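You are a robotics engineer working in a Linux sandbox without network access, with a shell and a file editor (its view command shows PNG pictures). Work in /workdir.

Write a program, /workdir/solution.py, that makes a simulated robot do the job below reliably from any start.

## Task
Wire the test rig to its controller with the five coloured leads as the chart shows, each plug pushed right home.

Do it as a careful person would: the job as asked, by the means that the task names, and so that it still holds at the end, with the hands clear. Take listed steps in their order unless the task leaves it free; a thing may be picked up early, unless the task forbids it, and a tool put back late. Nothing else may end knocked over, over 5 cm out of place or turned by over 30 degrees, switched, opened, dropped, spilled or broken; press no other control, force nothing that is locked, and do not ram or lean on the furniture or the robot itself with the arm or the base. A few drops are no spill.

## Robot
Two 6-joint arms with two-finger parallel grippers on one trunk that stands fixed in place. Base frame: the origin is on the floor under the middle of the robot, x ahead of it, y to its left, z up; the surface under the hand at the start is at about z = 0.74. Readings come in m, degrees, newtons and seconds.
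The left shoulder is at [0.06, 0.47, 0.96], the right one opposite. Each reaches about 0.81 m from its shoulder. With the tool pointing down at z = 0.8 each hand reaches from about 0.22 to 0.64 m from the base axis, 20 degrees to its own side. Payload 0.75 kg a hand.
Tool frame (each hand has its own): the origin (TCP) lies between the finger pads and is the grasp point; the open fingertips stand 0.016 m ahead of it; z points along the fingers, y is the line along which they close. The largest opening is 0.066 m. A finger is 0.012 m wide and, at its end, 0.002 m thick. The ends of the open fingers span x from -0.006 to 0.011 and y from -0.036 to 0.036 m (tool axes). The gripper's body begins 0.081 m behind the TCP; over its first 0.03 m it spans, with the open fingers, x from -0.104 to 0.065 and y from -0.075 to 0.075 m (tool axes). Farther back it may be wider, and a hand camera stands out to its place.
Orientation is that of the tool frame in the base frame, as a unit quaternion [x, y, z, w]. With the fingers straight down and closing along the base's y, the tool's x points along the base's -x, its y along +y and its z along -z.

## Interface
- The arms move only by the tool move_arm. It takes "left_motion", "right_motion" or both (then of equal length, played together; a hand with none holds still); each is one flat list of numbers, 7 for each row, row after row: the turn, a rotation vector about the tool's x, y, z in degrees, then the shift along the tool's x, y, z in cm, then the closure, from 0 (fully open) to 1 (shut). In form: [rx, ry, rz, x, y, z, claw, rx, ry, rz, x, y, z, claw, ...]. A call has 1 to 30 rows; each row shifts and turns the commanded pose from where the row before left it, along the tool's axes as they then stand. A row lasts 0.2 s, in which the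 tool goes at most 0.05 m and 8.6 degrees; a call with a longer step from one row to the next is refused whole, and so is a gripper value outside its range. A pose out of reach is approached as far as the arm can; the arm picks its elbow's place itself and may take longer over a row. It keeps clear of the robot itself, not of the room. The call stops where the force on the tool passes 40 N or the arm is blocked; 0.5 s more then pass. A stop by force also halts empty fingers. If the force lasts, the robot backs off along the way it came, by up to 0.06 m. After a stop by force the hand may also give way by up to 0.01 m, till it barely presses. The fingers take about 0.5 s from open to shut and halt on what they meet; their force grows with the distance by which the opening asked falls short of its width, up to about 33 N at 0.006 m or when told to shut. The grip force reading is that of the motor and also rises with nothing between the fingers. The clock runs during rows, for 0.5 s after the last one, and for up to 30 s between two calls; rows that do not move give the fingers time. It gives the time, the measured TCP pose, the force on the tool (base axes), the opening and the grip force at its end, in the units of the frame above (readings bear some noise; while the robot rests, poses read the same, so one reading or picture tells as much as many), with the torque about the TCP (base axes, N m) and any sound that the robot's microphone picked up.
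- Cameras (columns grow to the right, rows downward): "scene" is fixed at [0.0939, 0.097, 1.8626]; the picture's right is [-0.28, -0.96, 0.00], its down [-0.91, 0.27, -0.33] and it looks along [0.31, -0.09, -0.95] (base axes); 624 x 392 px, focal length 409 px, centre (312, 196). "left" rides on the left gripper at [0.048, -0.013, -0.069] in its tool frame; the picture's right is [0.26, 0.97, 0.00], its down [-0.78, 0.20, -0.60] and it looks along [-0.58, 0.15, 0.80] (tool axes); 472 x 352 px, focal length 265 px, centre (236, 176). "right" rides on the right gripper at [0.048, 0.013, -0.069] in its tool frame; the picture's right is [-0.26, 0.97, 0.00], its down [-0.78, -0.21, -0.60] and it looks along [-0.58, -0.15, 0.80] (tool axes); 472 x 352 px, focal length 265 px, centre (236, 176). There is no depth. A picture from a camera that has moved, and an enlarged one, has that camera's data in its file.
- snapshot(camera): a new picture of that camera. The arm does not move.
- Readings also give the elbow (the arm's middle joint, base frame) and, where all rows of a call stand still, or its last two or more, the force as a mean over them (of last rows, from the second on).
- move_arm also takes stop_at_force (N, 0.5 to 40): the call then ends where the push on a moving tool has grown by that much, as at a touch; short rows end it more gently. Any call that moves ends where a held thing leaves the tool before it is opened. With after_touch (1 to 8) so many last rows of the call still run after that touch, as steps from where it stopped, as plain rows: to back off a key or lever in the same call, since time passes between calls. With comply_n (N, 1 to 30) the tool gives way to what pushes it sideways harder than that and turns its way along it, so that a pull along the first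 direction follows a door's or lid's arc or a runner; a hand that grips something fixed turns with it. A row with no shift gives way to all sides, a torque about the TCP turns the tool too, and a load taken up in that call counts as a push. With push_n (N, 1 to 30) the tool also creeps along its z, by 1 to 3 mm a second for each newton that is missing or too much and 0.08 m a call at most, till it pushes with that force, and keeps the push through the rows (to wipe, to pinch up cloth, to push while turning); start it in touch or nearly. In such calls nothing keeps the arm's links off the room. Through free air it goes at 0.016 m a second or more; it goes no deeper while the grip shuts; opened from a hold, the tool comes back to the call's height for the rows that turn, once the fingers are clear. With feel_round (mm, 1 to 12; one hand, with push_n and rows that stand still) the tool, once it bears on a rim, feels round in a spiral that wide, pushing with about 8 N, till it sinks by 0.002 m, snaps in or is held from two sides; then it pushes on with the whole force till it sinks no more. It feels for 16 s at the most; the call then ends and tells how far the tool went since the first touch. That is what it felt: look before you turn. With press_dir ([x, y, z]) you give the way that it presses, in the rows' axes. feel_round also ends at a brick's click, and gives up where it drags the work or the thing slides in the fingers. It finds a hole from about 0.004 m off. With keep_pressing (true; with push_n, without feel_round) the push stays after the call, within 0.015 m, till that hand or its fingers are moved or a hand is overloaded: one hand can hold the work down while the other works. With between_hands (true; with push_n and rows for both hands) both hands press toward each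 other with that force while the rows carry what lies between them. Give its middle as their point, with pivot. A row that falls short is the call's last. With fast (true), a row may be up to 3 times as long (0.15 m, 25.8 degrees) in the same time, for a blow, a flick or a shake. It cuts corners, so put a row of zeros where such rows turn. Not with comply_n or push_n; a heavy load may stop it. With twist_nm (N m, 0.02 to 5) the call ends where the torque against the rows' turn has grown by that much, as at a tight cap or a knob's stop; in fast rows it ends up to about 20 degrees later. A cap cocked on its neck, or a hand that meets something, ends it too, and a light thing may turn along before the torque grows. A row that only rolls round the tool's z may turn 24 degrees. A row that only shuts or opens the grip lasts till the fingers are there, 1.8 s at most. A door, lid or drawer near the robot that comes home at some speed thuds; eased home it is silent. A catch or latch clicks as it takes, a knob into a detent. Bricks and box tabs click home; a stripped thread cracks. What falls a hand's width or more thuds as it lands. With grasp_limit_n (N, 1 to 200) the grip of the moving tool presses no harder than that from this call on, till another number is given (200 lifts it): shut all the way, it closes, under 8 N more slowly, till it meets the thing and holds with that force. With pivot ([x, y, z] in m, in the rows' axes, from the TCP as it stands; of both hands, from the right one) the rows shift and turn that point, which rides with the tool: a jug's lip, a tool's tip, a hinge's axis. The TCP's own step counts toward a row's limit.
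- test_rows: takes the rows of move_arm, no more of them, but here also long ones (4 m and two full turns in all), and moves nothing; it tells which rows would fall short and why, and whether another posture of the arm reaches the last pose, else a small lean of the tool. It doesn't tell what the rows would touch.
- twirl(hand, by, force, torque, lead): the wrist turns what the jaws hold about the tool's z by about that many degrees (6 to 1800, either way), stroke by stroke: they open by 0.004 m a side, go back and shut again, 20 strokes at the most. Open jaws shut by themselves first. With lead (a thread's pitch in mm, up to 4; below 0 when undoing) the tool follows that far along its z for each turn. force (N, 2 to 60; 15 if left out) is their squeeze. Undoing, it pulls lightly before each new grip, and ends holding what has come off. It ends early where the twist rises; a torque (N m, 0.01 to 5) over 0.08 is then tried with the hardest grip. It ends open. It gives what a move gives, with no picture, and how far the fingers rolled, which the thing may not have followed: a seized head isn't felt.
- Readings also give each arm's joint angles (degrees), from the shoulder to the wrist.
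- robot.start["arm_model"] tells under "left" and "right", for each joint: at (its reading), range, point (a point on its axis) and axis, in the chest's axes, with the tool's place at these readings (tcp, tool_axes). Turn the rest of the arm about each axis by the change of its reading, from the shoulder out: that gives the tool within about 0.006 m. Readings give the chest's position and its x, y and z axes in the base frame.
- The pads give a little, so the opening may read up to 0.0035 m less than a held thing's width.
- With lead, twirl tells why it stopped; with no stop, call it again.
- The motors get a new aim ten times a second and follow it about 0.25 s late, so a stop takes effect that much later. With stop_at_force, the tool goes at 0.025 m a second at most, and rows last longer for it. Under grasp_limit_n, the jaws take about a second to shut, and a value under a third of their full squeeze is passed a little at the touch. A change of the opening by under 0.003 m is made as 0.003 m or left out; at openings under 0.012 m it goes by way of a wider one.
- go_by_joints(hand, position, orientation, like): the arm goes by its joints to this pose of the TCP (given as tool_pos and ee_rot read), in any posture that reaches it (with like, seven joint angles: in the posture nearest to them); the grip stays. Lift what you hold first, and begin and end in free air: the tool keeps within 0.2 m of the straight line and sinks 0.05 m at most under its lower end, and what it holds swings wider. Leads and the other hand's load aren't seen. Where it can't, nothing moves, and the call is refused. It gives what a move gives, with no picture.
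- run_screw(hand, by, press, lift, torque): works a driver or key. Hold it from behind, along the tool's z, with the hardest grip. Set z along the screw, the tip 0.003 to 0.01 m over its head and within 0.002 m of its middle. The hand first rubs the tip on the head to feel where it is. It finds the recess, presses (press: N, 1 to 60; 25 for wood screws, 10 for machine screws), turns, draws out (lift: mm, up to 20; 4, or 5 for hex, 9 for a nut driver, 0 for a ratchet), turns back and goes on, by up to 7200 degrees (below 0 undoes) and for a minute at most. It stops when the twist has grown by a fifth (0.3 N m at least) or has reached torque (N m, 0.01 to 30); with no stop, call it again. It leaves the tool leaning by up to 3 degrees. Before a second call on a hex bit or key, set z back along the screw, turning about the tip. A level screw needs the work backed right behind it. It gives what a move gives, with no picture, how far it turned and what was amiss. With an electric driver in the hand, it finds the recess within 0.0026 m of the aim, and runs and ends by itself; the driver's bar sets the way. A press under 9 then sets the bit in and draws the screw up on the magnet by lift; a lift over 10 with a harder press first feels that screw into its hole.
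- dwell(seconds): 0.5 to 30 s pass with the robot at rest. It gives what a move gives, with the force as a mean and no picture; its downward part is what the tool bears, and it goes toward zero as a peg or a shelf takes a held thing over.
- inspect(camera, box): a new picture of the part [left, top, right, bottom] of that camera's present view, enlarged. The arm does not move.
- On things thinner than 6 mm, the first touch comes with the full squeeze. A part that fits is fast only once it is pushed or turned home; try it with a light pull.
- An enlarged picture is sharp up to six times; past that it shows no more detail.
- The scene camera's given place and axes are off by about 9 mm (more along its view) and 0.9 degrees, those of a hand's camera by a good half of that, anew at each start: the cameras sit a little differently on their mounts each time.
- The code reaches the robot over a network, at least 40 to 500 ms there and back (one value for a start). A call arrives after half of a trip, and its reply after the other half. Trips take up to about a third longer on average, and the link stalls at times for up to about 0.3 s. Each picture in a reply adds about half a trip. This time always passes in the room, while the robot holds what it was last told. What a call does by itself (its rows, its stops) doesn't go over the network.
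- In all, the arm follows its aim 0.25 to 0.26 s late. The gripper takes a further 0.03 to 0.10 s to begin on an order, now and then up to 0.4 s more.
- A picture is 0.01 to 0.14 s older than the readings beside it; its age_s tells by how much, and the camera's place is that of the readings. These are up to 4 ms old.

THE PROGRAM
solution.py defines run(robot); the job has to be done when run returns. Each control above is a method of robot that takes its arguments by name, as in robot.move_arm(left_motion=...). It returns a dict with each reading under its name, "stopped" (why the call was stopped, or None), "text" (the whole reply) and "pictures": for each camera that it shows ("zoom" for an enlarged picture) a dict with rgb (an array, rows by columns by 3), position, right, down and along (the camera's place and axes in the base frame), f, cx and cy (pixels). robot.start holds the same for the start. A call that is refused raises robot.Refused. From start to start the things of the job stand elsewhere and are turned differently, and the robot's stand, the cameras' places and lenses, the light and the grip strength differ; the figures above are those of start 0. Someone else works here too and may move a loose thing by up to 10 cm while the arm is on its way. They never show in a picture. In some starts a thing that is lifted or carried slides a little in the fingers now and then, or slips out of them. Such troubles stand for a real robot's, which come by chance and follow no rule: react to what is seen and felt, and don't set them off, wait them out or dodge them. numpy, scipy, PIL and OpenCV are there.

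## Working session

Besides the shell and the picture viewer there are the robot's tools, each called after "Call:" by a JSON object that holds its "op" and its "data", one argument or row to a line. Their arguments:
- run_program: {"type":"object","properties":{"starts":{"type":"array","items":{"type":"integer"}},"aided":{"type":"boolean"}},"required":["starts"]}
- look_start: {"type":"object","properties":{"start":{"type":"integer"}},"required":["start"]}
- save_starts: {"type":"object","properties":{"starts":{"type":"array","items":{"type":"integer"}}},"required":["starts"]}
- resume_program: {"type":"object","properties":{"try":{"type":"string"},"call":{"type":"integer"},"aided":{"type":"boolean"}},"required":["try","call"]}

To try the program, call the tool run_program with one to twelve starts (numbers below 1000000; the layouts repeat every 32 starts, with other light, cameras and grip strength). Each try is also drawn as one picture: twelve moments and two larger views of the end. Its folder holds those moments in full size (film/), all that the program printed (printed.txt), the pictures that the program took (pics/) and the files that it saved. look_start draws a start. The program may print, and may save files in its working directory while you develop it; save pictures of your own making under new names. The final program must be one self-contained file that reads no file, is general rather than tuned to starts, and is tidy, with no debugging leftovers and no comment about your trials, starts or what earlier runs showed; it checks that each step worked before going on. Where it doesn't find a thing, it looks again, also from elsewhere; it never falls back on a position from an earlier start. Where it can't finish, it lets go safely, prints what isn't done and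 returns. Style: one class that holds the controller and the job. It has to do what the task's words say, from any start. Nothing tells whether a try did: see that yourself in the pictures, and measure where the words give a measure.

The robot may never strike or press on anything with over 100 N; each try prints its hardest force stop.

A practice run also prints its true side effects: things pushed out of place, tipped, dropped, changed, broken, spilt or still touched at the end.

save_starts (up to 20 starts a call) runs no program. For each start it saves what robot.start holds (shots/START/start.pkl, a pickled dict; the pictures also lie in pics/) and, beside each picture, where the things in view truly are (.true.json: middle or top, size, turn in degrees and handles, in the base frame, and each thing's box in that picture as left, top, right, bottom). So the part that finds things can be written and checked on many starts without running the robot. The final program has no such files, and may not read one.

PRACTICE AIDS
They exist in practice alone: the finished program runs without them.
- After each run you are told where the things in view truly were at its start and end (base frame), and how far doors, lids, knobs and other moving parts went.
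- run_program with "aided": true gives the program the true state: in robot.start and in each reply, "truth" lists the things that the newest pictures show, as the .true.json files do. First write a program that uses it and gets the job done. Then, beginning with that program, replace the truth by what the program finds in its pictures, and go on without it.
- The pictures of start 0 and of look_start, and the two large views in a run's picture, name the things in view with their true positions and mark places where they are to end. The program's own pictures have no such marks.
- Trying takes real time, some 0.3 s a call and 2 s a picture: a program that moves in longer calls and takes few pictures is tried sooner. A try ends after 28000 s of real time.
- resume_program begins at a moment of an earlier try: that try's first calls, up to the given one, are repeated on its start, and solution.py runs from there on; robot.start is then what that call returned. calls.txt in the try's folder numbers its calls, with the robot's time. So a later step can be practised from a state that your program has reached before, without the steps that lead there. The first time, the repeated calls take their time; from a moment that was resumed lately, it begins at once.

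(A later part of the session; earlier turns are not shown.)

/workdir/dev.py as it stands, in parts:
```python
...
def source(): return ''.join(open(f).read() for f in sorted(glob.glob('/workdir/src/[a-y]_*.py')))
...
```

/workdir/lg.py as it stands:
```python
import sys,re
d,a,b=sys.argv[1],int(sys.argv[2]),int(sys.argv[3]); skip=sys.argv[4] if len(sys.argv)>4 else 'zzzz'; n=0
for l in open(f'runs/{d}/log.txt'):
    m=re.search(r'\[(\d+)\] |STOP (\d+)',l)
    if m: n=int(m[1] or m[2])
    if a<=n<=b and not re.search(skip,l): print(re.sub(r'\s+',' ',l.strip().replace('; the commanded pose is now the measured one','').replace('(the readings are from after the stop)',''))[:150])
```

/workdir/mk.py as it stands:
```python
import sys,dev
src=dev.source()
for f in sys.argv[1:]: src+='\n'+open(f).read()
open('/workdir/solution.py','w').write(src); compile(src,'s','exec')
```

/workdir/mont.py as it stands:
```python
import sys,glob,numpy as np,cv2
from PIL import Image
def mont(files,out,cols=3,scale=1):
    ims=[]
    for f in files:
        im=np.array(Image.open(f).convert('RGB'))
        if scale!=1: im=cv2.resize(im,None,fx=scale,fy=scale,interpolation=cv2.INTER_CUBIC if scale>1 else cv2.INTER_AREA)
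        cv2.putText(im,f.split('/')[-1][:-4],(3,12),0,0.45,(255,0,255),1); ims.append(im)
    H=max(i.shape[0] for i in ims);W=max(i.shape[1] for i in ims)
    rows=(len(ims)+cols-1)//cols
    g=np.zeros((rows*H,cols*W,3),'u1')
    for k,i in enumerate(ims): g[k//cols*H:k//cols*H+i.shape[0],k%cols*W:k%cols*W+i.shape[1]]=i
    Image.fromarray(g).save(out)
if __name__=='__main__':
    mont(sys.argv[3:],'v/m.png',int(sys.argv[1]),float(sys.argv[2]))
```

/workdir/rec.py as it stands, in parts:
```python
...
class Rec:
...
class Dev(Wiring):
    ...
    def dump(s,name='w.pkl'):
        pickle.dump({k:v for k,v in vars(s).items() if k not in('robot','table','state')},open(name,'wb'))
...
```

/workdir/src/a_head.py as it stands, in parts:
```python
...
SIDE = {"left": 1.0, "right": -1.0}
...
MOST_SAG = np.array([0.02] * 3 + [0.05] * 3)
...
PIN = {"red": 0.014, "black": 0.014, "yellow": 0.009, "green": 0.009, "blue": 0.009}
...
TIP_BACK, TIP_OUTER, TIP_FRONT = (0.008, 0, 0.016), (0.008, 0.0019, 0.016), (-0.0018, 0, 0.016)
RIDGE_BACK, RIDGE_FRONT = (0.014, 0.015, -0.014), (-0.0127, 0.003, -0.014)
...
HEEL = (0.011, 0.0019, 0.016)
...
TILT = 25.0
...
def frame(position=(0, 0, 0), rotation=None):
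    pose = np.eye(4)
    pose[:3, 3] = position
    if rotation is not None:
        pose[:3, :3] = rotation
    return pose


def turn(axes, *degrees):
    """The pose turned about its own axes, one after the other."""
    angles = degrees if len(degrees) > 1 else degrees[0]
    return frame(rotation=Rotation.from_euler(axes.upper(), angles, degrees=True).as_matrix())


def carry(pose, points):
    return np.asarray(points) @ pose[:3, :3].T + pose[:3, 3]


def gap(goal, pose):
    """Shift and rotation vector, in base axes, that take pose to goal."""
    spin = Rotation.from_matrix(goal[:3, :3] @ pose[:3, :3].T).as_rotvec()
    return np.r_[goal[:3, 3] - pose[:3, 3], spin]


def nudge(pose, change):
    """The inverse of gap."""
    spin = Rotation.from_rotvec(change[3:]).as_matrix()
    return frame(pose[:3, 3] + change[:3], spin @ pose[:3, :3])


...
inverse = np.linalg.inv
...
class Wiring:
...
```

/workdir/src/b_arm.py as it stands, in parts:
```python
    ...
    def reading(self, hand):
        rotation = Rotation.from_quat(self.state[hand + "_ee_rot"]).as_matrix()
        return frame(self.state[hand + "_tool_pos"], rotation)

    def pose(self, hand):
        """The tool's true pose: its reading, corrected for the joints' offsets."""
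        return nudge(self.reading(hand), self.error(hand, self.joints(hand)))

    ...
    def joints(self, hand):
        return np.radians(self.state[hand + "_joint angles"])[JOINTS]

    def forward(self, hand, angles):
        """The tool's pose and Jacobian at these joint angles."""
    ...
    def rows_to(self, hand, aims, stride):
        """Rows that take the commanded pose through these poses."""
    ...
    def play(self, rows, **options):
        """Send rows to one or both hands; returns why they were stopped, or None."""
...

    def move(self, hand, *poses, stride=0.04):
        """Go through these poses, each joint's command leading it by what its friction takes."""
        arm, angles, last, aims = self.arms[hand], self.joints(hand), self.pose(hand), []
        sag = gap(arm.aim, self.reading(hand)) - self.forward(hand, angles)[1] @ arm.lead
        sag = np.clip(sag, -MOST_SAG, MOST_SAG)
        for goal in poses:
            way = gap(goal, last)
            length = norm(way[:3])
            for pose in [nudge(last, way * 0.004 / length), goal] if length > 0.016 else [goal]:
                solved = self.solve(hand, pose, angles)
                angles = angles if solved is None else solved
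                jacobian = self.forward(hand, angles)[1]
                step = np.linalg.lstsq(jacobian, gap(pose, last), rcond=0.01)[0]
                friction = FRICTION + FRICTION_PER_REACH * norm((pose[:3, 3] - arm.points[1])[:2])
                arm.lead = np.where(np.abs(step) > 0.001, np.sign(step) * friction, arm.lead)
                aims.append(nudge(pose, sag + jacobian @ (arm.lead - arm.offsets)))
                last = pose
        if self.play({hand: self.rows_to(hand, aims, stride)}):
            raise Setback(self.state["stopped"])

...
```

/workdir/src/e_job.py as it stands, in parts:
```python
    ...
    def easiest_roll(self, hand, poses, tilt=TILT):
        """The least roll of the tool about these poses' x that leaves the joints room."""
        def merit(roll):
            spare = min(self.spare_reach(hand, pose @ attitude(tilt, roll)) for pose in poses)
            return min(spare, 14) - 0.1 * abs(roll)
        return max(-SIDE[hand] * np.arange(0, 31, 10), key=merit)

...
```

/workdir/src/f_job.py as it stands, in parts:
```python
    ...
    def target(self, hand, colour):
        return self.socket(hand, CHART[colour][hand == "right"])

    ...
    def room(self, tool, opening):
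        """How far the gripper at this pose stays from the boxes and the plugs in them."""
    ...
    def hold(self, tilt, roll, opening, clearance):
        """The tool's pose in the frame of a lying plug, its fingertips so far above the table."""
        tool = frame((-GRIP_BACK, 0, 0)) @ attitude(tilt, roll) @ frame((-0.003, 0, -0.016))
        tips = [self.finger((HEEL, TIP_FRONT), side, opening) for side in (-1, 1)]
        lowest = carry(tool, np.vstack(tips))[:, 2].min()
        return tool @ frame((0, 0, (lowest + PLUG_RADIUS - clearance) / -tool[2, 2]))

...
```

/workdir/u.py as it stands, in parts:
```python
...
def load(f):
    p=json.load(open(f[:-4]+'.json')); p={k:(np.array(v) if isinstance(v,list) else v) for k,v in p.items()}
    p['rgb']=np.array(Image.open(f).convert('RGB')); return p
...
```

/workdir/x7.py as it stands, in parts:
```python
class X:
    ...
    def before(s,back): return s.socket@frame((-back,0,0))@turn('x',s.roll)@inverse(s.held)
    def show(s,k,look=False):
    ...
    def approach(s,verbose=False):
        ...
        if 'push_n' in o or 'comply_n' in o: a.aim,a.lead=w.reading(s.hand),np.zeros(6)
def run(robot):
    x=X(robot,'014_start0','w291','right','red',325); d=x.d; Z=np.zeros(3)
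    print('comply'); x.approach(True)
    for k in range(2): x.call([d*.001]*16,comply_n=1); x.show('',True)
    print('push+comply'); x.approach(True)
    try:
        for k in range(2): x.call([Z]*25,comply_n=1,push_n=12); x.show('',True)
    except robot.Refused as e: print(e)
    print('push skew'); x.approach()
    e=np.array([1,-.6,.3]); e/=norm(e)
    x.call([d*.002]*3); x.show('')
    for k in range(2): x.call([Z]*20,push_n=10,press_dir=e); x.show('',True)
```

```bash
cd /workdir; cat > k8.py <<'E'
import pickle,numpy as np,dev
np.set_printoptions(precision=2,suppress=True,linewidth=200,formatter={'float':lambda x:'%6.2f'%x})
G={};exec(dev.source(),G);globals().update(G)
w=Wiring.__new__(Wiring); vars(w).update(pickle.load(open(f'runs/014_start0/w027.pkl','rb')));h='left'
tag,aim,rd,q,J,F,st=pickle.load(open('runs/015_start0/exp.pkl','rb'))[2]
for K in ([150,105,225,60,70,20],[150,105,225,100,120,20],[150,105,225,30,40,20]):
    C=J@np.diag(1/np.array(K))@J.T; print(K); print(np.linalg.inv(C[:3,:3])/1000, 15*C[:3,0]*1000,np.degrees(15*C[3:,0]))
for hand in SIDE:
  for c in PIN:
    s=w.target(hand,c); roll=w.easiest_roll(hand,[s@frame((-b,0,.008)) for b in (.005,.06)])
    print(hand,c,roll,[round(1000*w.room(s@turn('x',roll)@turn('y',p)@w.hold(TILT,0,.024,.0005),.015),1) for p in (-10,-5,0,5,10)])
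print(w.hold(TILT,0,.024,.0005))
print(1000*carry(w.hold(TILT,0,.024,.0005),[TIP_FRONT,TIP_BACK,HEEL,RIDGE_FRONT,RIDGE_BACK,(0,0,0)]))
E
python3 k8.py
```

```text
[150, 105, 225, 60, 70, 20]
[[  1.24  -0.61  -0.53]
 [ -0.61   0.80   0.38]
 [ -0.53   0.38   0.51]] [ 24.62  10.52  17.42] [ -1.26  -3.22   1.05]
[150, 105, 225, 100, 120, 20]
[[  1.64  -0.91  -0.69]
 [ -0.91   1.05   0.52]
 [ -0.69   0.52   0.58]] [ 22.26  11.11  16.49] [ -1.23  -2.48   1.47]
[150, 105, 225, 30, 40, 20]
[[  0.88  -0.37  -0.39]
 [ -0.37   0.57   0.27]
 [ -0.39   0.27   0.45]] [ 29.66  10.15  19.38] [ -1.01  -4.82   0.11]
left red -0.0 [np.float64(9.6), np.float64(9.8), np.float64(6.4), np.float64(-6.3), np.float64(-18.6)]
left black -0.0 [np.float64(9.6), np.float64(9.8), np.float64(6.4), np.float64(-6.3), np.float64(-18.6)]
left yellow -0.0 [np.float64(9.6), np.float64(9.8), np.float64(6.4), np.float64(-6.3), np.float64(-18.6)]
left green -0.0 [np.float64(9.6), np.float64(9.8), np.float64(6.4), np.float64(-6.3), np.float64(-18.6)]
left blue -0.0 [np.float64(9.6), np.float64(9.8), np.float64(6.4), np.float64(-6.3), np.float64(-18.6)]
right red 20.0 [np.float64(9.6), np.float64(9.8), np.float64(10.0), np.float64(10.1), np.float64(4.6)]
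right black 0.0 [np.float64(9.6), np.float64(9.8), np.float64(10.0), np.float64(10.1), np.float64(4.6)]
right yellow 0.0 [np.float64(9.6), np.float64(9.8), np.float64(10.0), np.float64(10.1), np.float64(4.6)]
right green 0.0 [np.float64(9.6), np.float64(9.8), np.float64(10.0), np.float64(10.1), np.float64(4.6)]
right blue 0.0 [np.float64(9.6), np.float64(9.8), np.float64(10.0), np.float64(10.1), np.float64(4.6)]
[[ -0.91   0.00   0.42  -0.02]
 [  0.00   1.00   0.00   0.00]
 [ -0.42   0.00  -0.91   0.01]
 [  0.00   0.00   0.00   1.00]]
[[-10.01   0.00  -1.49]
 [-18.89   0.00  -5.63]
 [-21.61   1.90  -6.90]
 [-12.81   3.00  30.31]
 [-37.01  15.00  19.02]
 [-18.40   0.00  12.25]]
```

```bash
cd /workdir; python3 - <<'E'
s=open('src/b_arm.py').read()
s=s.replace('''    def move(self, hand, *poses, stride=0.04):
        """Go through these poses, each joint's command leading it by what its friction takes."""
        arm, angles, last, aims = self.arms[hand], self.joints(hand), self.pose(hand), []
        sag = gap(arm.aim, self.reading(hand)) - self.forward(hand, angles)[1] @ arm.lead
        sag = np.clip(sag, -MOST_SAG, MOST_SAG)
''','''    def move(self, hand, *poses, stride=0.04):
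        """Go through these poses, each joint's command leading it by what its friction takes."""
        arm, angles, last, aims = self.arms[hand], self.joints(hand), self.pose(hand), []
        sag = gap(arm.aim, self.reading(hand)) - self.forward(hand, angles)[1] @ arm.lead
        sag = np.clip(sag, -MOST_SAG, MOST_SAG)
''')
open('src/b_arm.py','w').write(s)
s=open('x7.py').read(); s=s[:s.index('def run(')]
s+='''
    def ramp(s,K,forces,ahead=.002,gain=0.0,look=True):
        w,hand=s.w,s.hand; a=w.arms[hand]
        lead=gap(a.aim,w.reading(hand)); err=gap(w.pose(hand),w.reading(hand)); corr=np.zeros(6)
        for P in forces:
            p=inverse(s.socket)@w.pose(hand)@s.held; J=w.forward(hand,w.joints(hand))[1]
            F=P*s.d; W=np.r_[F,np.cross((w.pose(hand)@s.held)[:3,3]-w.pose(hand)[:3,3],F)]
            C=J@np.diag(1/np.array(K))@J.T
            goal=s.before(-p[0,3]-ahead) 
            corr+=gain*gap(s.before(-p[0,3]),w.pose(hand))
            st=w.play({hand:w.rows_to(hand,[nudge(goal,lead-err+corr+C@W)],.004)}); s.show(P)
            if st or (inverse(s.socket)@w.pose(hand)@s.held)[0,3]>.001: break
        s.show('end',True)
        if not st: w.play({hand:w.rows_to(hand,[nudge(w.reading(hand),lead)],.01)})
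'''
open('x7h.py','w').write(s)
E
cat > x8.py <<'E'
def run(robot):
    x=X(robot,'014_start0','w291','right','red',325); d=x.d; Z=np.zeros(3)
    x.approach(); x.w.move(x.hand,x.before(.011)); x.show('in')
    x.ramp([150,105,225,80,90,20],[2,4,6,8,10,12,14,16,18,20])
    x.approach(); x.w.move(x.hand,x.before(.011)); x.show('in')
    x.ramp([150,105,225,80,90,20],[3,6,9,12,15,18,20,20],gain=1)
E
python3 mk.py rec.py x7h.py x8.py
```

```text
(no output)
```

Call:
{"op": "resume_program", "data": {
  "try": "runs/014_start0",
  "call": 325,
  "aided": true
}}

```text
start 0: the program ran to its end; ended at 438 s after 31 calls; force stops 2, the hardest at 40 N; side effects: rig red lead b is still touched; picture: runs/019_start0/film.png
truly, at the start (base frame, m): red lead middle [0.388, 0.094, 0.743]; red plug middle [0.4, 0.445, 0.748], turned -1.0 degrees; red plug middle [0.376, -0.256, 0.748], turned -1.0 degrees; black lead middle [0.284, -0.011, 0.743]; black plug middle [0.303, 0.315, 0.748], turned -2.0 degrees; black plug middle [0.265, -0.337, 0.748], turned -2.0 degrees; yellow lead middle [0.448, -0.063, 0.745]; yellow plug middle [0.45, 0.261, 0.748], turned 2.0 degrees; yellow plug middle [0.445, -0.387, 0.748], turned 179.0 degrees; green lead middle [0.367, -0.096, 0.743]; green plug middle [0.363, 0.264, 0.748], turned 2.0 degrees; green plug middle [0.374, -0.456, 0.748], turned 2.0 degrees; blue lead middle [0.451, -0.089, 0.743]; blue plug middle [0.49, 0.245, 0.748], turned -6.0 degrees; blue plug middle [0.407, -0.421, 0.748], turned 177.0 degrees
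truly, at the end (base frame, m): red lead middle [0.386, 0.186, 0.758]; red plug middle [0.531, 0.41, 0.79], turned 24.0 degrees; red plug middle [0.531, -0.035, 0.791], turned -84.0 degrees; black lead middle [0.284, -0.011, 0.743]; black plug middle [0.303, 0.315, 0.748], turned -2.0 degrees; black plug middle [0.265, -0.337, 0.748], turned -2.0 degrees; yellow lead middle [0.426, 0.011, 0.759]; yellow plug middle [0.529, 0.255, 0.79], turned -107.0 degrees; yellow plug middle [0.529, -0.235, 0.79], turned -87.0 degrees; green lead middle [0.388, -0.055, 0.758]; green plug middle [0.529, 0.18, 0.79], turned 3.0 degrees; green plug middle [0.529, -0.295, 0.79], turned -91.0 degrees; blue lead middle [0.443, -0.073, 0.759]; blue plug middle [0.529, 0.105, 0.79], turned 86.0 degrees; blue plug middle [0.529, -0.175, 0.79], turned 92.0 degrees
  0.002 face [-14.    0.3   0.6] [-0.5 -0.4  0.1] [-13.0, -13.9, 2.5] t 411.9  
  in face [-12.3   0.   -0.6] [ 0.   0.2 -0. ] [-15.0, -12.7, 3.7] t 412.8  
  2 face [-10.5   1.1  -0.1] [0.2 0.3 0. ] [-10.2, -7.4, 2.6] t 413.9  
  4 face [-9.3  1.2 -0.1] [0.  0.2 0.2] [-17.8, -14.2, 3.3] t 415.0  
  6 face [-8.7  1.6 -0.3] [0.2 0.3 0.2] [-21.1, -12.7, 1.6] t 416.0  
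  8 face [-5.8  1.3 -0.1] [0.2 0.  0.3] [-21.1, -12.4, 0.7] t 417.1  
  10 face [-3.8  2.   0.1] [ 0.4  0.2 -0.1] [-30.5, -18.4, 2.1] t 418.2  
  12 face [-0.5  2.2 -0.1] [ 0.6  0.3 -0.2] [-25.9, -12.7, -0.7] t 419.2  
  STOP 14 stopped in row 2 (right hand): the force on the tool passed its limit at 40 N (the readings are from after the stop); the commanded pose is now the measured one
  14 face [ 0.9  1.7 -0.2] [ 0.3  0.4 -0.2] [2.7, 3.1, 3.1] t 420.4  the force on the tool passed its limit  
  end face [ 0.9  1.7 -0.2] [ 0.3  0.4 -0.2] [2.7, 3.1, 3.1] t 420.4  the force on the tool passed its limit  | in hand [ 0.4  0.  -0.6] [0.4 0.4 0.2][0.531]
  0.002 face [-15.4  -0.2  -0.5] [-0.3  0.1  0.1] [-14.7, -14.5, 2.7] t 427.1  
  in face [-12.7   0.2   0.1] [-0.2 -0.1  0.1] [-10.1, -8.8, 4.2] t 427.9  
  3 face [-10.2   0.9  -0.9] [ 0.2 -0.   0.2] [-13.6, -8.7, 2.4] t 429.3  
  6 face [-7.1  0.8 -0.8] [0.2 0.1 0.1] [-15.8, -7.3, -0.2] t 430.6  
  9 face [-5.6  1.1 -0.6] [ 0.2 -0.  -0.1] [-25.0, -13.8, -0.9] t 431.8  
  12 face [-4.3  1.2 -0.2] [-0.   0.1  0. ] [-24.3, -9.9, -1.8] t 433.1  
  15 face [-3.2  1.3  0.1] [0.1 0.1 0. ] [-29.8, -10.7, -2.1] t 434.4  
  18 face [-1.2  1.3  0.1] [0.2 0.  0.2] [-34.2, -11.5, -3.6] t 435.6  
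  20 face [0.6 1.4 0.6] [ 0.3 -0.2  0.2] [-32.9, -9.2, -4.9] t 436.7  
  STOP 30 stopped in row 1 (right hand): the force on the tool passed its limit at 40 N (the readings are from after the stop); the commanded pose is now the measured one
  20 face [0.4 0.5 0.5] [ 0.2 -0.2 -0.1] [-3.6, -3.4, 1.0] t 437.9  the force on the tool passed its limit  
  end face [0.4 0.5 0.5] [ 0.2 -0.2 -0.1] [-3.6, -3.4, 1.0] t 437.9  the force on the tool passed its limit  | in hand [-0.2 -0.1  1.8] [ 1.1  1.2 -1. ][0.531]
```

```bash
cd /workdir; for r in 014_start1 014_start37; do echo "#### $r"; grep -E "^==|hand:|STOP|survey" runs/$r/log.txt | grep -v "it sank" | sed -e 's/; the commanded pose is now the measured one//' -e 's/(the readings are from after the stop)//' -e 's/the force on the tool passed its limit/F/' -e 's/stopped in row//'| cut -c1-90; done
```

```text
#### 014_start1
survey right 11 [ 0.9 -0.1  0.2 -4.3 -1.5 -0.8] [ 550.9 -172.5  740.1] -0.42
survey left 25 [ 0.4  0.   0.  -1.6  1.6 -1.1] [538.7 258.9 739.3] 0.14
== [29] t=38.7 left yellow [517.7 344. ] 90 space [81.]
== [64] t=88.2 right yellow [ 522.4 -321. ] -84 space [26.3]
== [117] t=156.3 right blue [ 501.5 -419.3] -84 space [70.4]
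== [169] t=221.5 left green [440.6 492.1] 92 space [132.6]
  STOP 192  15 (left hand): F at 40 N 
== [202] t=266.5 right green [ 490.3 -304. ] -90 space [28.1]
== [257] t=335.0 left blue [427.9 333. ] 105 space [52.4]
  STOP 283  14 (left hand): F at 40 N 
left hand: the blue plug has slid too far in the fingers
== [296] t=387.1 right red [ 418.2 -398.7] -84 space [81.3]
  STOP 318  15 (right hand): F at 40 N 
  STOP 320  5 (right hand): F at 40 N 
  STOP 322  5 (right hand): F at 40 N 
  STOP 335  15 (right hand): F at 40 N 
  STOP 337  5 (right hand): F at 40 N 
  STOP 339  4 (right hand): F at 40 N 
right hand: the red plug has slid too far in the fingers
== [352] t=460.6 left red [350.7 349.4] 74 space [33.8]
left hand: the red plug has slid too far in the fingers
== [378] t=496.8 left black [301.9 343.2] 86 space [19.4]
left hand: the black plug is not where it lay
== [388] t=512.1 left blue [425.7 148.5] -116 space [17.3]
left hand: the fingers did not close cleanly on the blue plug
== [409] t=535.7 right black [ 319.9 -663. ] 0 space [409.8]
right hand: the black plug is not where it lay
== [420] t=553.4 left red [420.5 430.4] 33 space [120.1]
  STOP 421  13 (left hand): F at 40 N 
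left hand:  13 (left hand): F at 40 N 
== [428] t=566.5 right red [432.9  39.1] -36 space [11.2]
  STOP 474  15 (right hand): F at 40 N 
  STOP 487  15 (right hand): F at 40 N 
right hand: the red plug does not sit right in the fingers
== [497] t=659.5 left black [302.  342.6] 85 space [100.5]
left hand: the black plug is not where it lay
== [507] t=674.7 left blue [425.3 148.3] -116 space [14.2]
left hand: the fingers did not close cleanly on the blue plug
== [528] t=698.3 left red [410.  392.1] 87 space [107.7]
left hand: the red plug is not where it lay
== [538] t=713.9 right black [ 257.9 -345.5] -94 space [190.2]
  STOP 562  15 (right hand): F at 40 N 
right hand: the black plug does not sit right in the fingers
  STOP 569  14 (left hand): F at 40 N 
left hand:  14 (left hand): F at 40 N 
  STOP 591  3 (left hand): F at 40 N 
left hand:  3 (left hand): F at 40 N 
#### 014_start37
survey right 11 [ 0.   0.   0.1 -0.4 -1.   0. ] [ 547.9 -165.6  739.9] 0.1
survey left 25 [ 0.3  0.3 -0.3 -1.5 -0.4 -0.9] [547.5 256.5 739.8] -0.03
== [29] t=33.6 right red [ 513.1 -236.4] -96 space [37.5]
  STOP 70  15 (right hand): F at 40 N 
  STOP 78  15 (right hand): F at 40 N 
== [88] t=108.4 right yellow [ 495.1 -347. ] -76 space [35.4]
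== [125] t=154.1 right blue [ 450.9 -369.3] -85 space [80.1]
== [158] t=193.5 left yellow [444.7 320.9] 123 space [8.2]
== [208] t=251.7 left red [395.5 513.5] 96 space [93.5]
== [240] t=295.6 right black [ 373.9 -429.7] -81 space [117.4]
  STOP 264  15 (right hand): F at 40 N 
  STOP 274  15 (right hand): F at 40 N 
right hand: the black plug does not sit right in the fingers
== [283] t=355.2 left blue [397.9 358.8] -87 space [5.3]
left hand: the fingers did not close cleanly on the blue plug
== [305] t=380.5 left green [336.3 409. ] 85 space [12.1]
== [358] t=438.4 right green [ 263.2 -370. ] -64 space [74.1]
right hand: the fingers did not close cleanly on the green plug
== [379] t=461.2 left blue [397.9 358.7] -87 space [5.4]
left hand: the fingers did not close cleanly on the blue plug
== [401] t=486.5 right green [ 263.1 -370. ] -64 space [74.1]
right hand: the fingers did not close cleanly on the green plug
== [423] t=510.6 left blue [397.9 358.7] -87 space [5.4]
left hand: the fingers did not close cleanly on the blue plug
== [445] t=536.1 right green [ 263.2 -370. ] -64 space [74.1]
right hand: the fingers did not close cleanly on the green plug
== [466] t=559.0 left blue [397.9 358.7] -87 space [5.4]
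left hand: the fingers did not close cleanly on the blue plug
== [489] t=585.6 left black [463.  436.9] -172 space [17.]
left hand: the black plug is not where it lay
== [496] t=593.0 right green [ 263.1 -370. ] -64 space [74.1]
right hand: the fingers did not close cleanly on the green plug
== [518] t=617.1 left blue [397.9 358.7] -87 space [5.4]
left hand: the blue plug is not where it lay
== [526] t=624.7 right green [ 263.1 -370. ] -64 space [74.1]
right hand: the fingers did not close cleanly on the green plug
```

View /workdir/runs/014_start37/film.png

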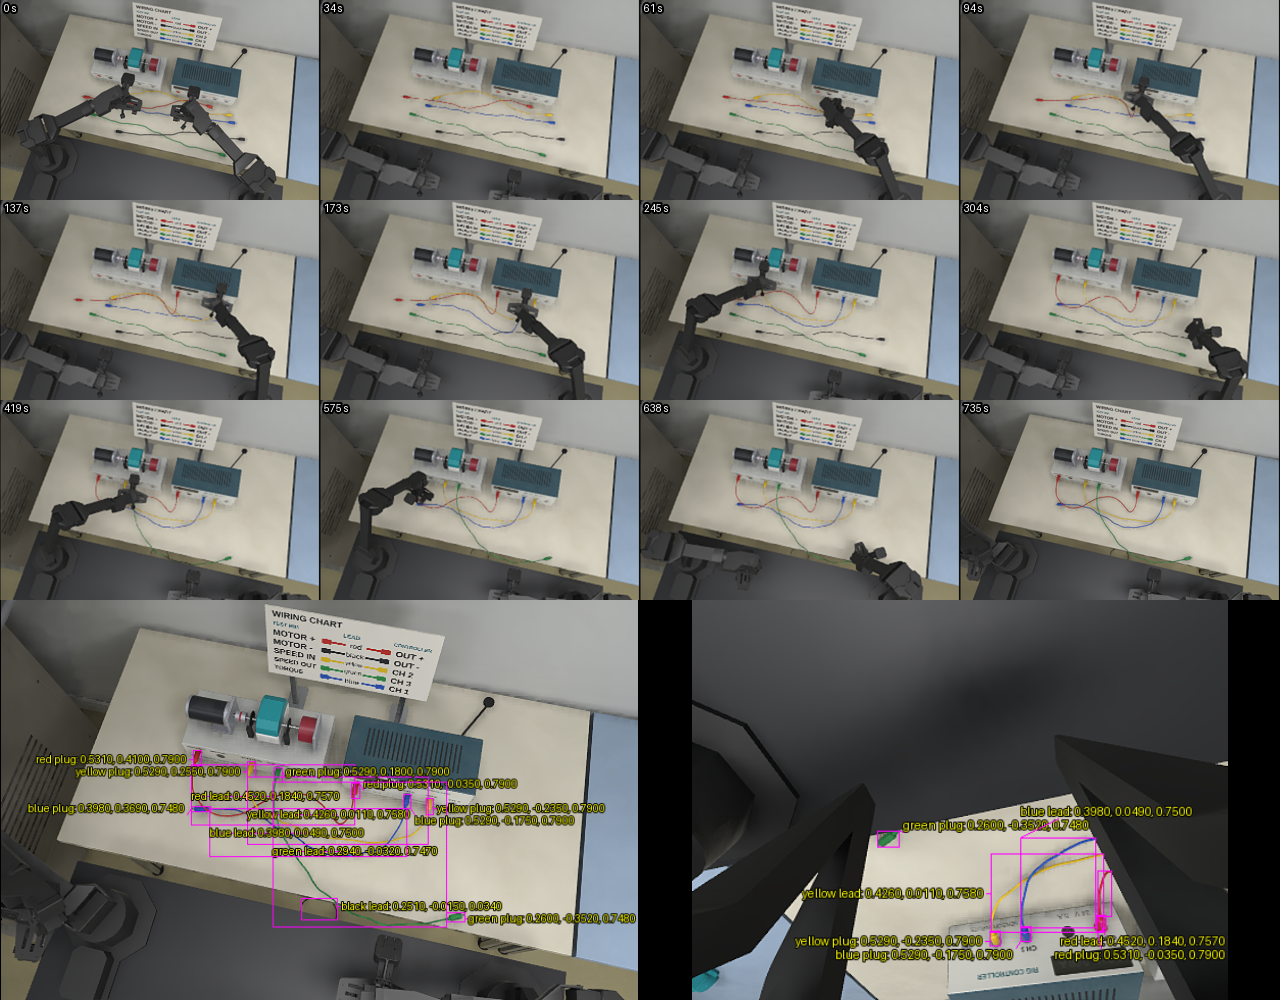

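```bash
cd /workdir; python3 lg.py 014_start37 274 378 'settle|tip|socket' | head -50; cd runs/014_start37; ls o27*.jpg o28[0-9]*.jpg o29*.jpg o36*.jpg scan2[3-9]* scan30*; cd ../..; python3 mont.py 4 0.62 runs/014_start37/o27[5]*.jpg runs/014_start37/o28[5-9]*.jpg runs/014_start37/o29*.jpg runs/014_start37/o36*.jpg runs/014_start1/o38[0-3]*.jpg runs/014_start1/o39*.jpg runs/014_start1/o53[0-3]*.jpg
```

```text
STOP 274 stopped in row 15 (right hand): the force on the tool passed its limit at 40 N 
[275] held [545.5 -94.9 785.7] ypr [-0.2 1.4 2.2] hits 19 24
right hand: the black plug does not sit right in the fingers
== [283] t=355.2 left blue [397.9 358.8] -87 space [5.3]
[286] sight [403. 358.8 746.9] ypr [-78.4 1.8 0.1] hits 33 8
[290] sight [398.1 384.2 746.6] ypr [101.8 -0.4 -0.6] hits 51 4
[293] plan 0 True 0.0 0.04971057984241543
[298] gripped left 0.0
left hand: the fingers did not close cleanly on the blue plug
== [305] t=380.5 left green [336.3 409. ] 85 space [12.1]
[308] sight [339.1 408. 746.6] ypr [86.1 0.3 1.2] hits 39 0
[312] sight [339.5 406.7 746.9] ypr [86.1 0.6 1.2] hits 62 0
[315] plan 0 True 0.0 0.10142479258046092
[320] gripped left 0.0146
[326] sight [338.2 389.5 745.6] ypr [85.8 0.8 0.6] hits 43 0
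[330] sight [337.8 388.8 746.7] ypr [85.8 0.5 0.9] hits 64 1
[333] plan 0 True 0.0 0.10222464055852483
[338] gripped left 0.0146
[341] held [508.2 180.3 789.2] ypr [ 0.6 -1.6 -1.8] hits 40 0
STOP 348 stopped in row 15 (left hand): it sank and bears again, or is held from two sides
[349] held [548.4 181.4 789.3] ypr [0. 0.3 0.2] hits 34 7
[349] short -1.0
[353] sight [548. 182.4 789.8] ypr [0.2 1.3 3.1] hits 51 0
[353] seat left green [-0.7 -0. -0. ]
== [358] t=438.4 right green [ 263.2 -370. ] -64 space [74.1]
[361] sight [ 270.2 -367.7 747.4] ypr [-63.6 0.8 18.7] hits 37 0
[364] sight [ 269.8 -367. 747.5] ypr [-63.3 0.2 19.4] hits 60 1
[367] plan 0 True 0.0 0.1894277242979889
[372] gripped right 0.0
right hand: the fingers did not close cleanly on the green plug
o275_050_held.jpg
o286_051_sight.jpg
o290_052_sight.jpg
o361_062_sight.jpg
o364_063_sight.jpg
scan240.jpg
scan283.jpg
scan305.jpg
```

View /workdir/v/m.png

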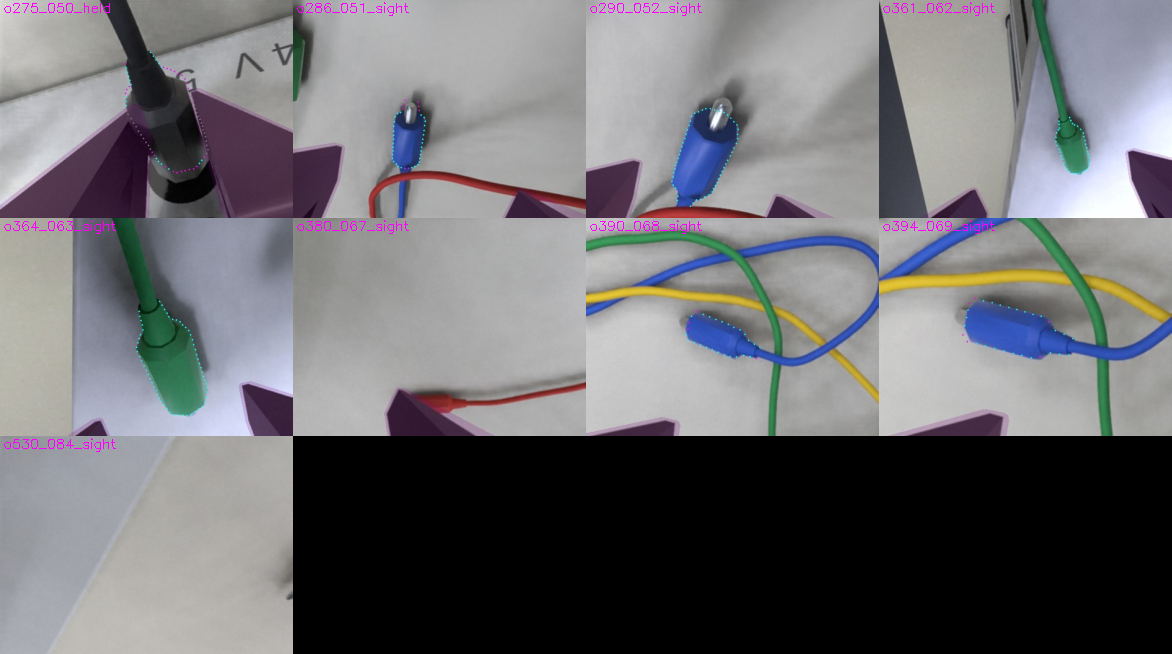

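```bash
cd /workdir; python3 lg.py 014_start37 362 372 'sight'; cat > k9.py <<'E'
import pickle,numpy as np,dev,sys
np.set_printoptions(precision=0,suppress=True,linewidth=200)
G={};exec(dev.source(),G);globals().update(G)
run,hand,a,b=sys.argv[1],sys.argv[2],int(sys.argv[3]),int(sys.argv[4])
for h,n,aim,rd,q,F,M,st,o in pickle.load(open(f'runs/{run}/moves.pkl','rb')):
    if h==hand and a<=n<=b: g=gap(aim,rd); print(n,1000*rd[:3,3],'lag',1000*g[:3],np.degrees(g[3:]),'q',np.degrees(q),F,'S'*st)
E
python3 k9.py 014_start37 right 359 374; python3 k9.py 014_start37 left 284 300; python3 k9.py 014_start1 left 352 392;
```

```text
[363] settle [-0.3 -6.9 -3.4] [-1. 0.6 -0. ] -> [-0.1 0.3 -0.1] [-0. 0.3 -0.1] 1 calls F [0.9, 2.7, 5.8]
[367] settle [-0.8 -6.6 -4.8] [-0.6 0.5 -0. ] -> [-0.6 -6.2 -4.7] [-0.6 0.5 -0. ] 2 calls F [0.4, 2.0, 5.5]
[367] plan 0 True 0.0 0.1894277242979889
[371] settle [ 2.5 -11.6 -17.4] [-0.5 0.4 0.1] -> [ 2.7 -11.2 -17.2] [-0.5 0.4 0.1] 3 calls F [0.0, 1.2, 4.2]
[372] gripped right 0.0
right hand: the fingers did not close cleanly on the green plug
359 [ 193. -202. 1031.] lag [ 5. -1. -0.] [-0.  1. -0.] q [ 64. -11. 108.  -0.  84.  64.] [-4.1, -9.1, -4.5] 
360 [ 227. -297.  833.] lag [ 1. -6. -5.] [-1.  0. -0.] q [ 62.   7. 135. -24.  56. 143.] [-1.0, 2.4, 4.7] 
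362 [ 254. -334.  796.] lag [-0. -7. -3.] [-1.  1. -0.] q [ 54.  12. 140. -32.  45. 144.] [0.2, 1.6, 5.2] 
363 [ 254. -341.  793.] lag [-0. -7. -4.] [-1.  1. -0.] q [ 53.  13. 140. -33.  45. 144.] [0.9, 2.7, 5.8] 
365 [ 259. -342.  778.] lag [-1. -7. -5.] [-1.  0. -0.] q [ 52.  16. 140. -36.  41. 147.] [0.9, 3.1, 5.9] 
366 [ 259. -342.  778.] lag [ -2. -13.  -9.] [-1.  1. -0.] q [ 52.  16. 140. -36.  41. 147.] [0.3, 2.4, 4.9] 
367 [ 258. -342.  778.] lag [ -2. -19. -14.] [-2.  1. -0.] q [ 52.  16. 140. -36.  41. 147.] [0.4, 2.0, 5.5] 
368 [ 258. -342.  778.] lag [ -2. -19. -14.] [-2.  1. -0.] q [ 52.  16. 140. -36.  41. 147.] [0.7, 1.6, 4.2] 
369 [ 258. -342.  778.] lag [  1. -31. -31.] [-2.  2.  0.] q [ 52.  16. 140. -36.  41. 147.] [-0.2, 1.4, 4.5] 
370 [ 258. -342.  778.] lag [  3. -42. -49.] [-2.  2.  0.] q [ 52.  16. 140. -36.  41. 147.] [-0.2, 1.8, 4.6] 
371 [ 258. -342.  778.] lag [  6. -53. -66.] [-3.  3.  0.] q [ 52.  16. 140. -36.  41. 147.] [0.0, 1.2, 4.2] 
372 [ 258. -342.  778.] lag [  6. -53. -66.] [-3.  3. -0.] q [ 52.  16. 140. -36.  41. 147.] [-0.1, 2.2, 4.9] 
373 [ 258. -342.  778.] lag [0. 0. 0.] [-0. -0.  0.] q [ 52.  16. 140. -36.  41. 147.] [0.7, 0.0, -1.4] 
374 [ 244. -331.  815.] lag [3. 7. 8.] [ 1. -1.  0.] q [ 56.   9. 139. -28.  51. 141.] [0.1, -2.0, -9.1] 
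284 [ 190.  205. 1028.] lag [ 5. -5.  2.] [-0.  1.  0.] q [ 64. -12. 109.   0.  83.  64.] [-5.1, 8.6, -5.7] 
285 [396. 434. 838.] lag [-3.  0. -6.] [0. 1. 0.] q [  -9.   14.  124.   36.   50. -119.] [2.7, 1.3, 5.2] 
287 [400. 393. 802.] lag [-4. -2. -6.] [0. 1. 1.] q [  -2.   18.  128.   45.   38. -116.] [3.0, 1.5, 4.5] 
288 [396. 390. 796.] lag [-4. -1. -6.] [0. 1. 1.] q [  -1.   18.  128.   46.   37. -115.] [3.4, 3.0, 4.5] 
289 [394. 391. 796.] lag [-3. -0. -4.] [0. 1. 0.] q [  -1.   18.  128.   45.   37. -114.] [0.3, 0.8, 3.2] 
291 [395. 380. 782.] lag [  6. -23.  -8.] [  2.   2. 116.] q [ 14.  15. 139.  43.   2. -40.] [7.7, 0.0, -3.9] 
292 [394. 380. 782.] lag [ 13. -43. -15.] [  -0.   -2. -128.] q [ 15.  15. 139.  33.   2. -29.] [3.0, -2.6, -4.2] 
293 [394. 380. 782.] lag [ 21. -64. -22.] [  1.   0. -14.] q [ 15.  15. 139.  25.   2. -21.] [2.2, -1.1, -3.5] 
294 [394. 380. 782.] lag [ 21. -64. -22.] [  1.  -0. -14.] q [ 15.  15. 139.  22.   2. -17.] [4.4, -0.5, -3.3] 
295 [394. 380. 782.] lag [ 26. -78. -42.] [  2.   2. 100.] q [ 15.  15. 139.  20.   2. -15.] [5.9, -0.4, -2.6] 
296 [394. 381. 782.] lag [ 32. -93. -62.] [  -1.   -3. -147.] q [ 15.  15. 140.  16.   2.  -9.] [3.5, -1.6, -3.1] 
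297 [393. 382. 781.] lag [  39. -109.  -81.] [  1.  -1. -35.] q [ 15.  15. 140.  -5.   2.  13.] [0.0, 1.6, -7.4] 
298 [393. 382. 781.] lag [  39. -109.  -81.] [  0.  -0. -35.] q [ 15.  15. 140.  -9.   2.  17.] [-1.1, 2.1, -4.8] 
299 [392. 382. 781.] lag [1. 0. 0.] [ 0. -0. -0.] q [ 15.  15. 140. -12.   2.  20.] [-2.6, 3.2, -5.7] 
300 [377. 384. 827.] lag [-4.  2. -1.] [-0.  1. -1.] q [ 16.   3. 142.  -5.  11.  14.] [8.1, -2.6, -7.2] 
353 [ 196.  192. 1030.] lag [4. 2. 0.] [-0.  0. -1.] q [ 63. -10. 107.   1.  81.  65.] [-4.3, 7.8, -3.0] 
354 [327. 264. 828.] lag [ 2.  7. -5.] [ 1.  0. -1.] q [ 48.  20. 115. -22.  60. 139.] [1.1, -2.4, 4.8] 
356 [329. 317. 791.] lag [ 2.  7. -4.] [ 1.  1. -1.] q [ 42.  20. 124. -27.  48. 140.] [2.1, -2.4, 5.5] 
357 [331. 324. 787.] lag [ 2.  7. -3.] [ 1.  0. -1.] q [ 42.  21. 125. -29.  48. 139.] [0.5, -2.7, 4.5] 
359 [331. 323. 772.] lag [ 3.  6. -2.] [ 1.  0. -0.] q [ 42.  23. 125. -29.  46. 142.] [0.8, -0.4, 5.3] 
360 [334. 329. 770.] lag [ 3.  6. -2.] [ 1.  0. -1.] q [ 40.  24. 125. -30.  45. 141.] [-1.9, -0.2, 5.3] 
361 [334. 329. 769.] lag [ 3.  5. -1.] [ 1.  0. -1.] q [ 40.  24. 125. -30.  45. 140.] [-0.2, -0.4, 3.6] 
362 [338. 333. 759.] lag [ 1.  7. -2.] [ 1.  0. -1.] q [ 40.  26. 125. -32.  43. 142.] [1.8, -2.2, 4.4] 
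363 [337. 336. 757.] lag [-0.  6. -2.] [ 1.  1. -1.] q [ 40.  26. 125. -32.  43. 142.] [3.5, -2.5, 5.4] 
364 [335. 335. 756.] lag [ 1.  6. -1.] [ 1.  0. -1.] q [ 40.  26. 125. -32.  43. 141.] [0.4, -1.1, 2.7] 
365 [335. 335. 756.] lag [ 1.  6. -1.] [ 1.  0. -1.] q [ 40.  26. 125. -32.  43. 142.] [3.6, -2.8, 4.0] 
366 [466. 422. 798.] lag [9. 4. 1.] [ 1. -0. -1.] q [ -2.  20. 128.  75.  18. -63.] [-8.4, -0.7, 4.3] 
367 [485. 427. 799.] lag [8. 3. 2.] [ 1. -1. -1.] q [ -2.  22. 124.  65.  18. -54.] [-9.7, 0.3, 4.1] 
368 [488. 426. 800.] lag [5. 3. 2.] [ 1.  0. -1.] q [ -2.  22. 123.  68.  18. -57.] [-0.4, -1.1, 3.1] 
370 [390. 426. 781.] lag [  5.  -0. -18.] [14.  5. 31.] q [   7.   14.  143.  140.    1. -108.] [-4.2, 2.5, -0.1] 
371 [390. 426. 781.] lag [-1. -0. -0.] [-0. -0. -0.] q [   7.   14.  142.  141.    1. -108.] [-3.6, 3.7, -0.6] 
372 [381. 422. 830.] lag [-4.  4.  1.] [-2.  1.  0.] q [   9.    2.  145.  171.   -5. -138.] [9.8, 0.3, -7.2] 
373 [378. 416. 932.] lag [3. 3. 5.] [-1.  0. -1.] q [  11.  -16.  138.  176.  -31. -142.] [0.1, 0.4, -8.1] 
374 [ 205.  207. 1023.] lag [-185.  -37.    7.] [-1.  5. -1.] q [  64.  -11.  110.  175.  -81. -114.] [-3.0, 8.9, -5.9] 
375 [ 209.  203. 1021.] lag [-189.  -33.    9.] [-2.  4. -1.] q [  64.   -9.  108.  175.  -82. -115.] [5.3, -9.6, 3.6] 
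379 [491. 310. 848.] lag [-200.  -39.  -21.] [-1.  4. -1.] q [ 31.  36.  82. 155. -75. -49.] [2.9, -3.6, 4.2] 
381 [491. 311. 846.] lag [ 0. -1.  2.] [ 0.  0. -0.] q [ 30.  36.  82. 155. -75. -49.] [-0.6, 0.1, 3.3] 
382 [482. 294. 868.] lag [ 4. -6. 22.] [-1. -2. -0.] q [ 33.  36.  78. 156. -81. -50.] [-1.1, 2.2, -7.4] 
383 [414. 297. 923.] lag [-2. -3. 17.] [-1. -1.  0.] q [ 37.  22.  91. 157. -85. -47.] [11.4, -7.8, -2.6] 
384 [ 219.  210. 1013.] lag [-199.  -40.   17.] [-4.  4. -8.] q [  62.   -8.  108.  175.  -82. -110.] [6.1, -8.2, 0.1] 
385 [ 220.  210. 1011.] lag [-200.  -40.   19.] [-4.  3. -8.] q [  62.   -8.  109.  175.  -82. -110.] [6.4, -10.2, 3.3] 
389 [342. 244. 988.] lag [ 104.  -22. -158.] [-16. -11. -86.] q [  41.   -4.  109.  176.  -65. -165.] [-8.1, 6.5, -2.6] 
391 [348. 241. 984.] lag [  89.  -67. -191.] [ -18.    0. -100.] q [  41.   -3.  109.  175.  -63. -167.] [-2.7, 1.8, 2.5] 
392 [349. 244. 974.] lag [ 176. -134. -376.] [ 25.  -7. 159.] q [  40.   -3.  111.  175.  -61. -171.] [4.2, -4.5, 5.2] 
```

```bash
cd /workdir; cat > x9.py <<'E'
def run(robot):
    w=Dev(Rec(robot)); out=[]; hand='left'; here=w.reading(hand)
    def rows(poses):
        R=[];p=here
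        for g in poses:
            d=gap(g,p); B=p[:3,:3].T; R+=[*np.degrees(B@d[3:]),*(100*B@d[:3]),0.6]; p=g
        return [float(v) for v in R]
    for tilt in (25,10,0):
      for hd in (0,30,60,90,120):
        for x in (.2,.23,.26,.3,.34,.38,.42):
          for y in (.1,.16,.22,.28,.34,.40,.46,.52):
            g=frame((x,y,.7474))@turn('z',hd)@w.hold(tilt,0,.024,.0005)
            if tilt!=25 and hd in(0,120): continue
            r=robot.test_rows(left_motion=rows([frame((0,0,.2))@g,g]))
            out.append((tilt,hd,x,y,g,{k:v for k,v in r.items() if k!='pictures'}))
    pickle.dump(out,open('exp.pkl','wb')); print(out[0][-1]); print(out[30][-1])
E
python3 mk.py rec.py x9.py
```

```text
(no output)
```

Call:
{"op": "run_program", "data": {
  "starts": [0],
  "aided": true
}}

```text
start 0: the program ran to its end; ended at 103 s after 616 calls; force stops 0; side effects: none; picture: runs/020_start0/film.png
truly, at the start (base frame, m): red lead middle [0.388, 0.094, 0.743]; red plug middle [0.4, 0.445, 0.748], turned -1.0 degrees; red plug middle [0.376, -0.256, 0.748], turned -1.0 degrees; black lead middle [0.284, -0.011, 0.743]; black plug middle [0.303, 0.315, 0.748], turned -2.0 degrees; black plug middle [0.265, -0.337, 0.748], turned -2.0 degrees; yellow lead middle [0.448, -0.063, 0.745]; yellow plug middle [0.45, 0.261, 0.748], turned 2.0 degrees; yellow plug middle [0.445, -0.387, 0.748], turned 179.0 degrees; green lead middle [0.367, -0.096, 0.743]; green plug middle [0.363, 0.264, 0.748], turned 2.0 degrees; green plug middle [0.374, -0.456, 0.748], turned 2.0 degrees; blue lead middle [0.451, -0.089, 0.743]; blue plug middle [0.49, 0.245, 0.748], turned -6.0 degrees; blue plug middle [0.407, -0.421, 0.748], turned 177.0 degrees
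truly, at the end (base frame, m): red lead middle [0.388, 0.094, 0.743]; red plug middle [0.4, 0.445, 0.748], turned -1.0 degrees; red plug middle [0.376, -0.256, 0.748], turned -1.0 degrees; black lead middle [0.284, -0.011, 0.743]; black plug middle [0.303, 0.315, 0.748], turned -2.0 degrees; black plug middle [0.265, -0.337, 0.748], turned -2.0 degrees; yellow lead middle [0.448, -0.063, 0.745]; yellow plug middle [0.45, 0.261, 0.748], turned 2.0 degrees; yellow plug middle [0.445, -0.387, 0.748], turned 179.0 degrees; green lead middle [0.367, -0.096, 0.743]; green plug middle [0.363, 0.264, 0.748], turned 2.0 degrees; green plug middle [0.374, -0.456, 0.748], turned 2.0 degrees; blue lead middle [0.451, -0.089, 0.743]; blue plug middle [0.49, 0.245, 0.748], turned -6.0 degrees; blue plug middle [0.407, -0.421, 0.748], turned 177.0 degrees
 would fall short': "row 2 (row 2: the arm can't take that pose from this posture; short by 0.058 m and 0.0 degrees; another posture of the arm reaches the last pose)", 'truth': [{'name': 'red lead', 'centre': [0.388, 0.094, 0.743], 'corners': [[0.399, 0.419, 0.748], [0.377, -0.23, 0.748], [0.377, -0.23, 0.748], [0.399, 0.419, 0.748]], 'top_z': 0.748}, {'name': 'red plug', 'centre': [0.4, 0.445, 0.748], 'size': [0.016, 0.016, 0.055], 'yaw': -1.0, 'tilt': 90, 'foot_top_z': [0.739, 0.756]}, {'name': 'red plug', 'centre': [0.376, -0.256, 0.748], 'size': [0.016, 0.016, 0.055], 'yaw': -1.0, 'tilt': 90, 'foot_top_z': [0.739, 0.756]}, {'name': 'black lead', 'centre': [0.284, -0.011, 0.743], 'corners': [[0.301, 0.289, 0.748], [0.266, -0.312, 0.748], [0.266, -0.312, 0.748], [0.301, 0.289, 0.748]], 'top_z': 0.748}, {'name': 'black plug', 'centre': [0.303, 0.315, 0.748], 'size': [0.016, 0.016, 0.055], 'yaw': -2.0, 'tilt': 90, 'foot_top_z': [0.739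, 0.756]}, {'name': 'black plug', 'centre': [0.265, -0.337, 0.748], 'size': [0.016, 0.016, 0.055], 'yaw': -2.0, 'tilt': 90, 'foot_top_z': [0.739, 0.756]}, {'name': 'yellow lead', 'centre': [0.448, -0.063, 0.745], 'corners': [[0.451, 0.238, 0.748], [0.451, 0.238, 0.748], [0.445, -0.364, 0.748], [0.445, -0.364, 0.748]], 'top_z': 0.748}, {'name': 'yellow plug', 'centre': [0.45, 0.261, 0.748], 'size': [0.016, 0.016, 0.05], 'yaw': 2.0, 'tilt': 90, 'foot_top_z': [0.739, 0.757]}, {'name': 'yellow plug', 'centre': [0.445, -0.387, 0.748], 'size': [0.016, 0.016, 0.05], 'yaw': 179.0, 'tilt': 90, 'foot_top_z': [0.738, 0.758]}, {'name': 'green lead', 'centre': [0.367, -0.096, 0.743], 'corners': [[0.364, 0.241, 0.748], [0.364, 0.241, 0.748], [0.374, -0.433, 0.748], [0.374, -0.433, 0.748]], 'top_z': 0.748}, {'name': 'green plug', 'centre': [0.363, 0.264, 0.748], 'size': [0.016, 0.016, 0.05], 'yaw': 2.0, 'tilt': 90, 'foot_top_z': [0.739, 0.756]}, {'name': 'green plug', 'centre': [0.374, -0.456, 0.748], 'size': [0.016, 0.016, 0.05], 'yaw': 2.0, 'tilt': 90, 'foot_top_z': [0.739, 0.756]}, {'name': 'blue lead', 'centre': [0.451, -0.089, 0.743], 'corners': [[0.487, 0.222, 0.748], [0.409, -0.398, 0.748], [0.409, -0.398, 0.748], [0.487, 0.222, 0.748]], 'top_z': 0.748}, {'name': 'blue plug', 'centre': [0.49, 0.245, 0.748], 'size': [0.016, 0.016, 0.05], 'yaw': -6.0, 'tilt': 90, 'foot_top_z': [0.739, 0.756]}, {'name': 'blue plug', 'centre': [0.407, -0.421, 0.748], 'size': [0.016, 0.016, 0.05], 'yaw': 177.0, 'tilt': 90, 'foot_top_z': [0.738, 0.758]}]}
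```

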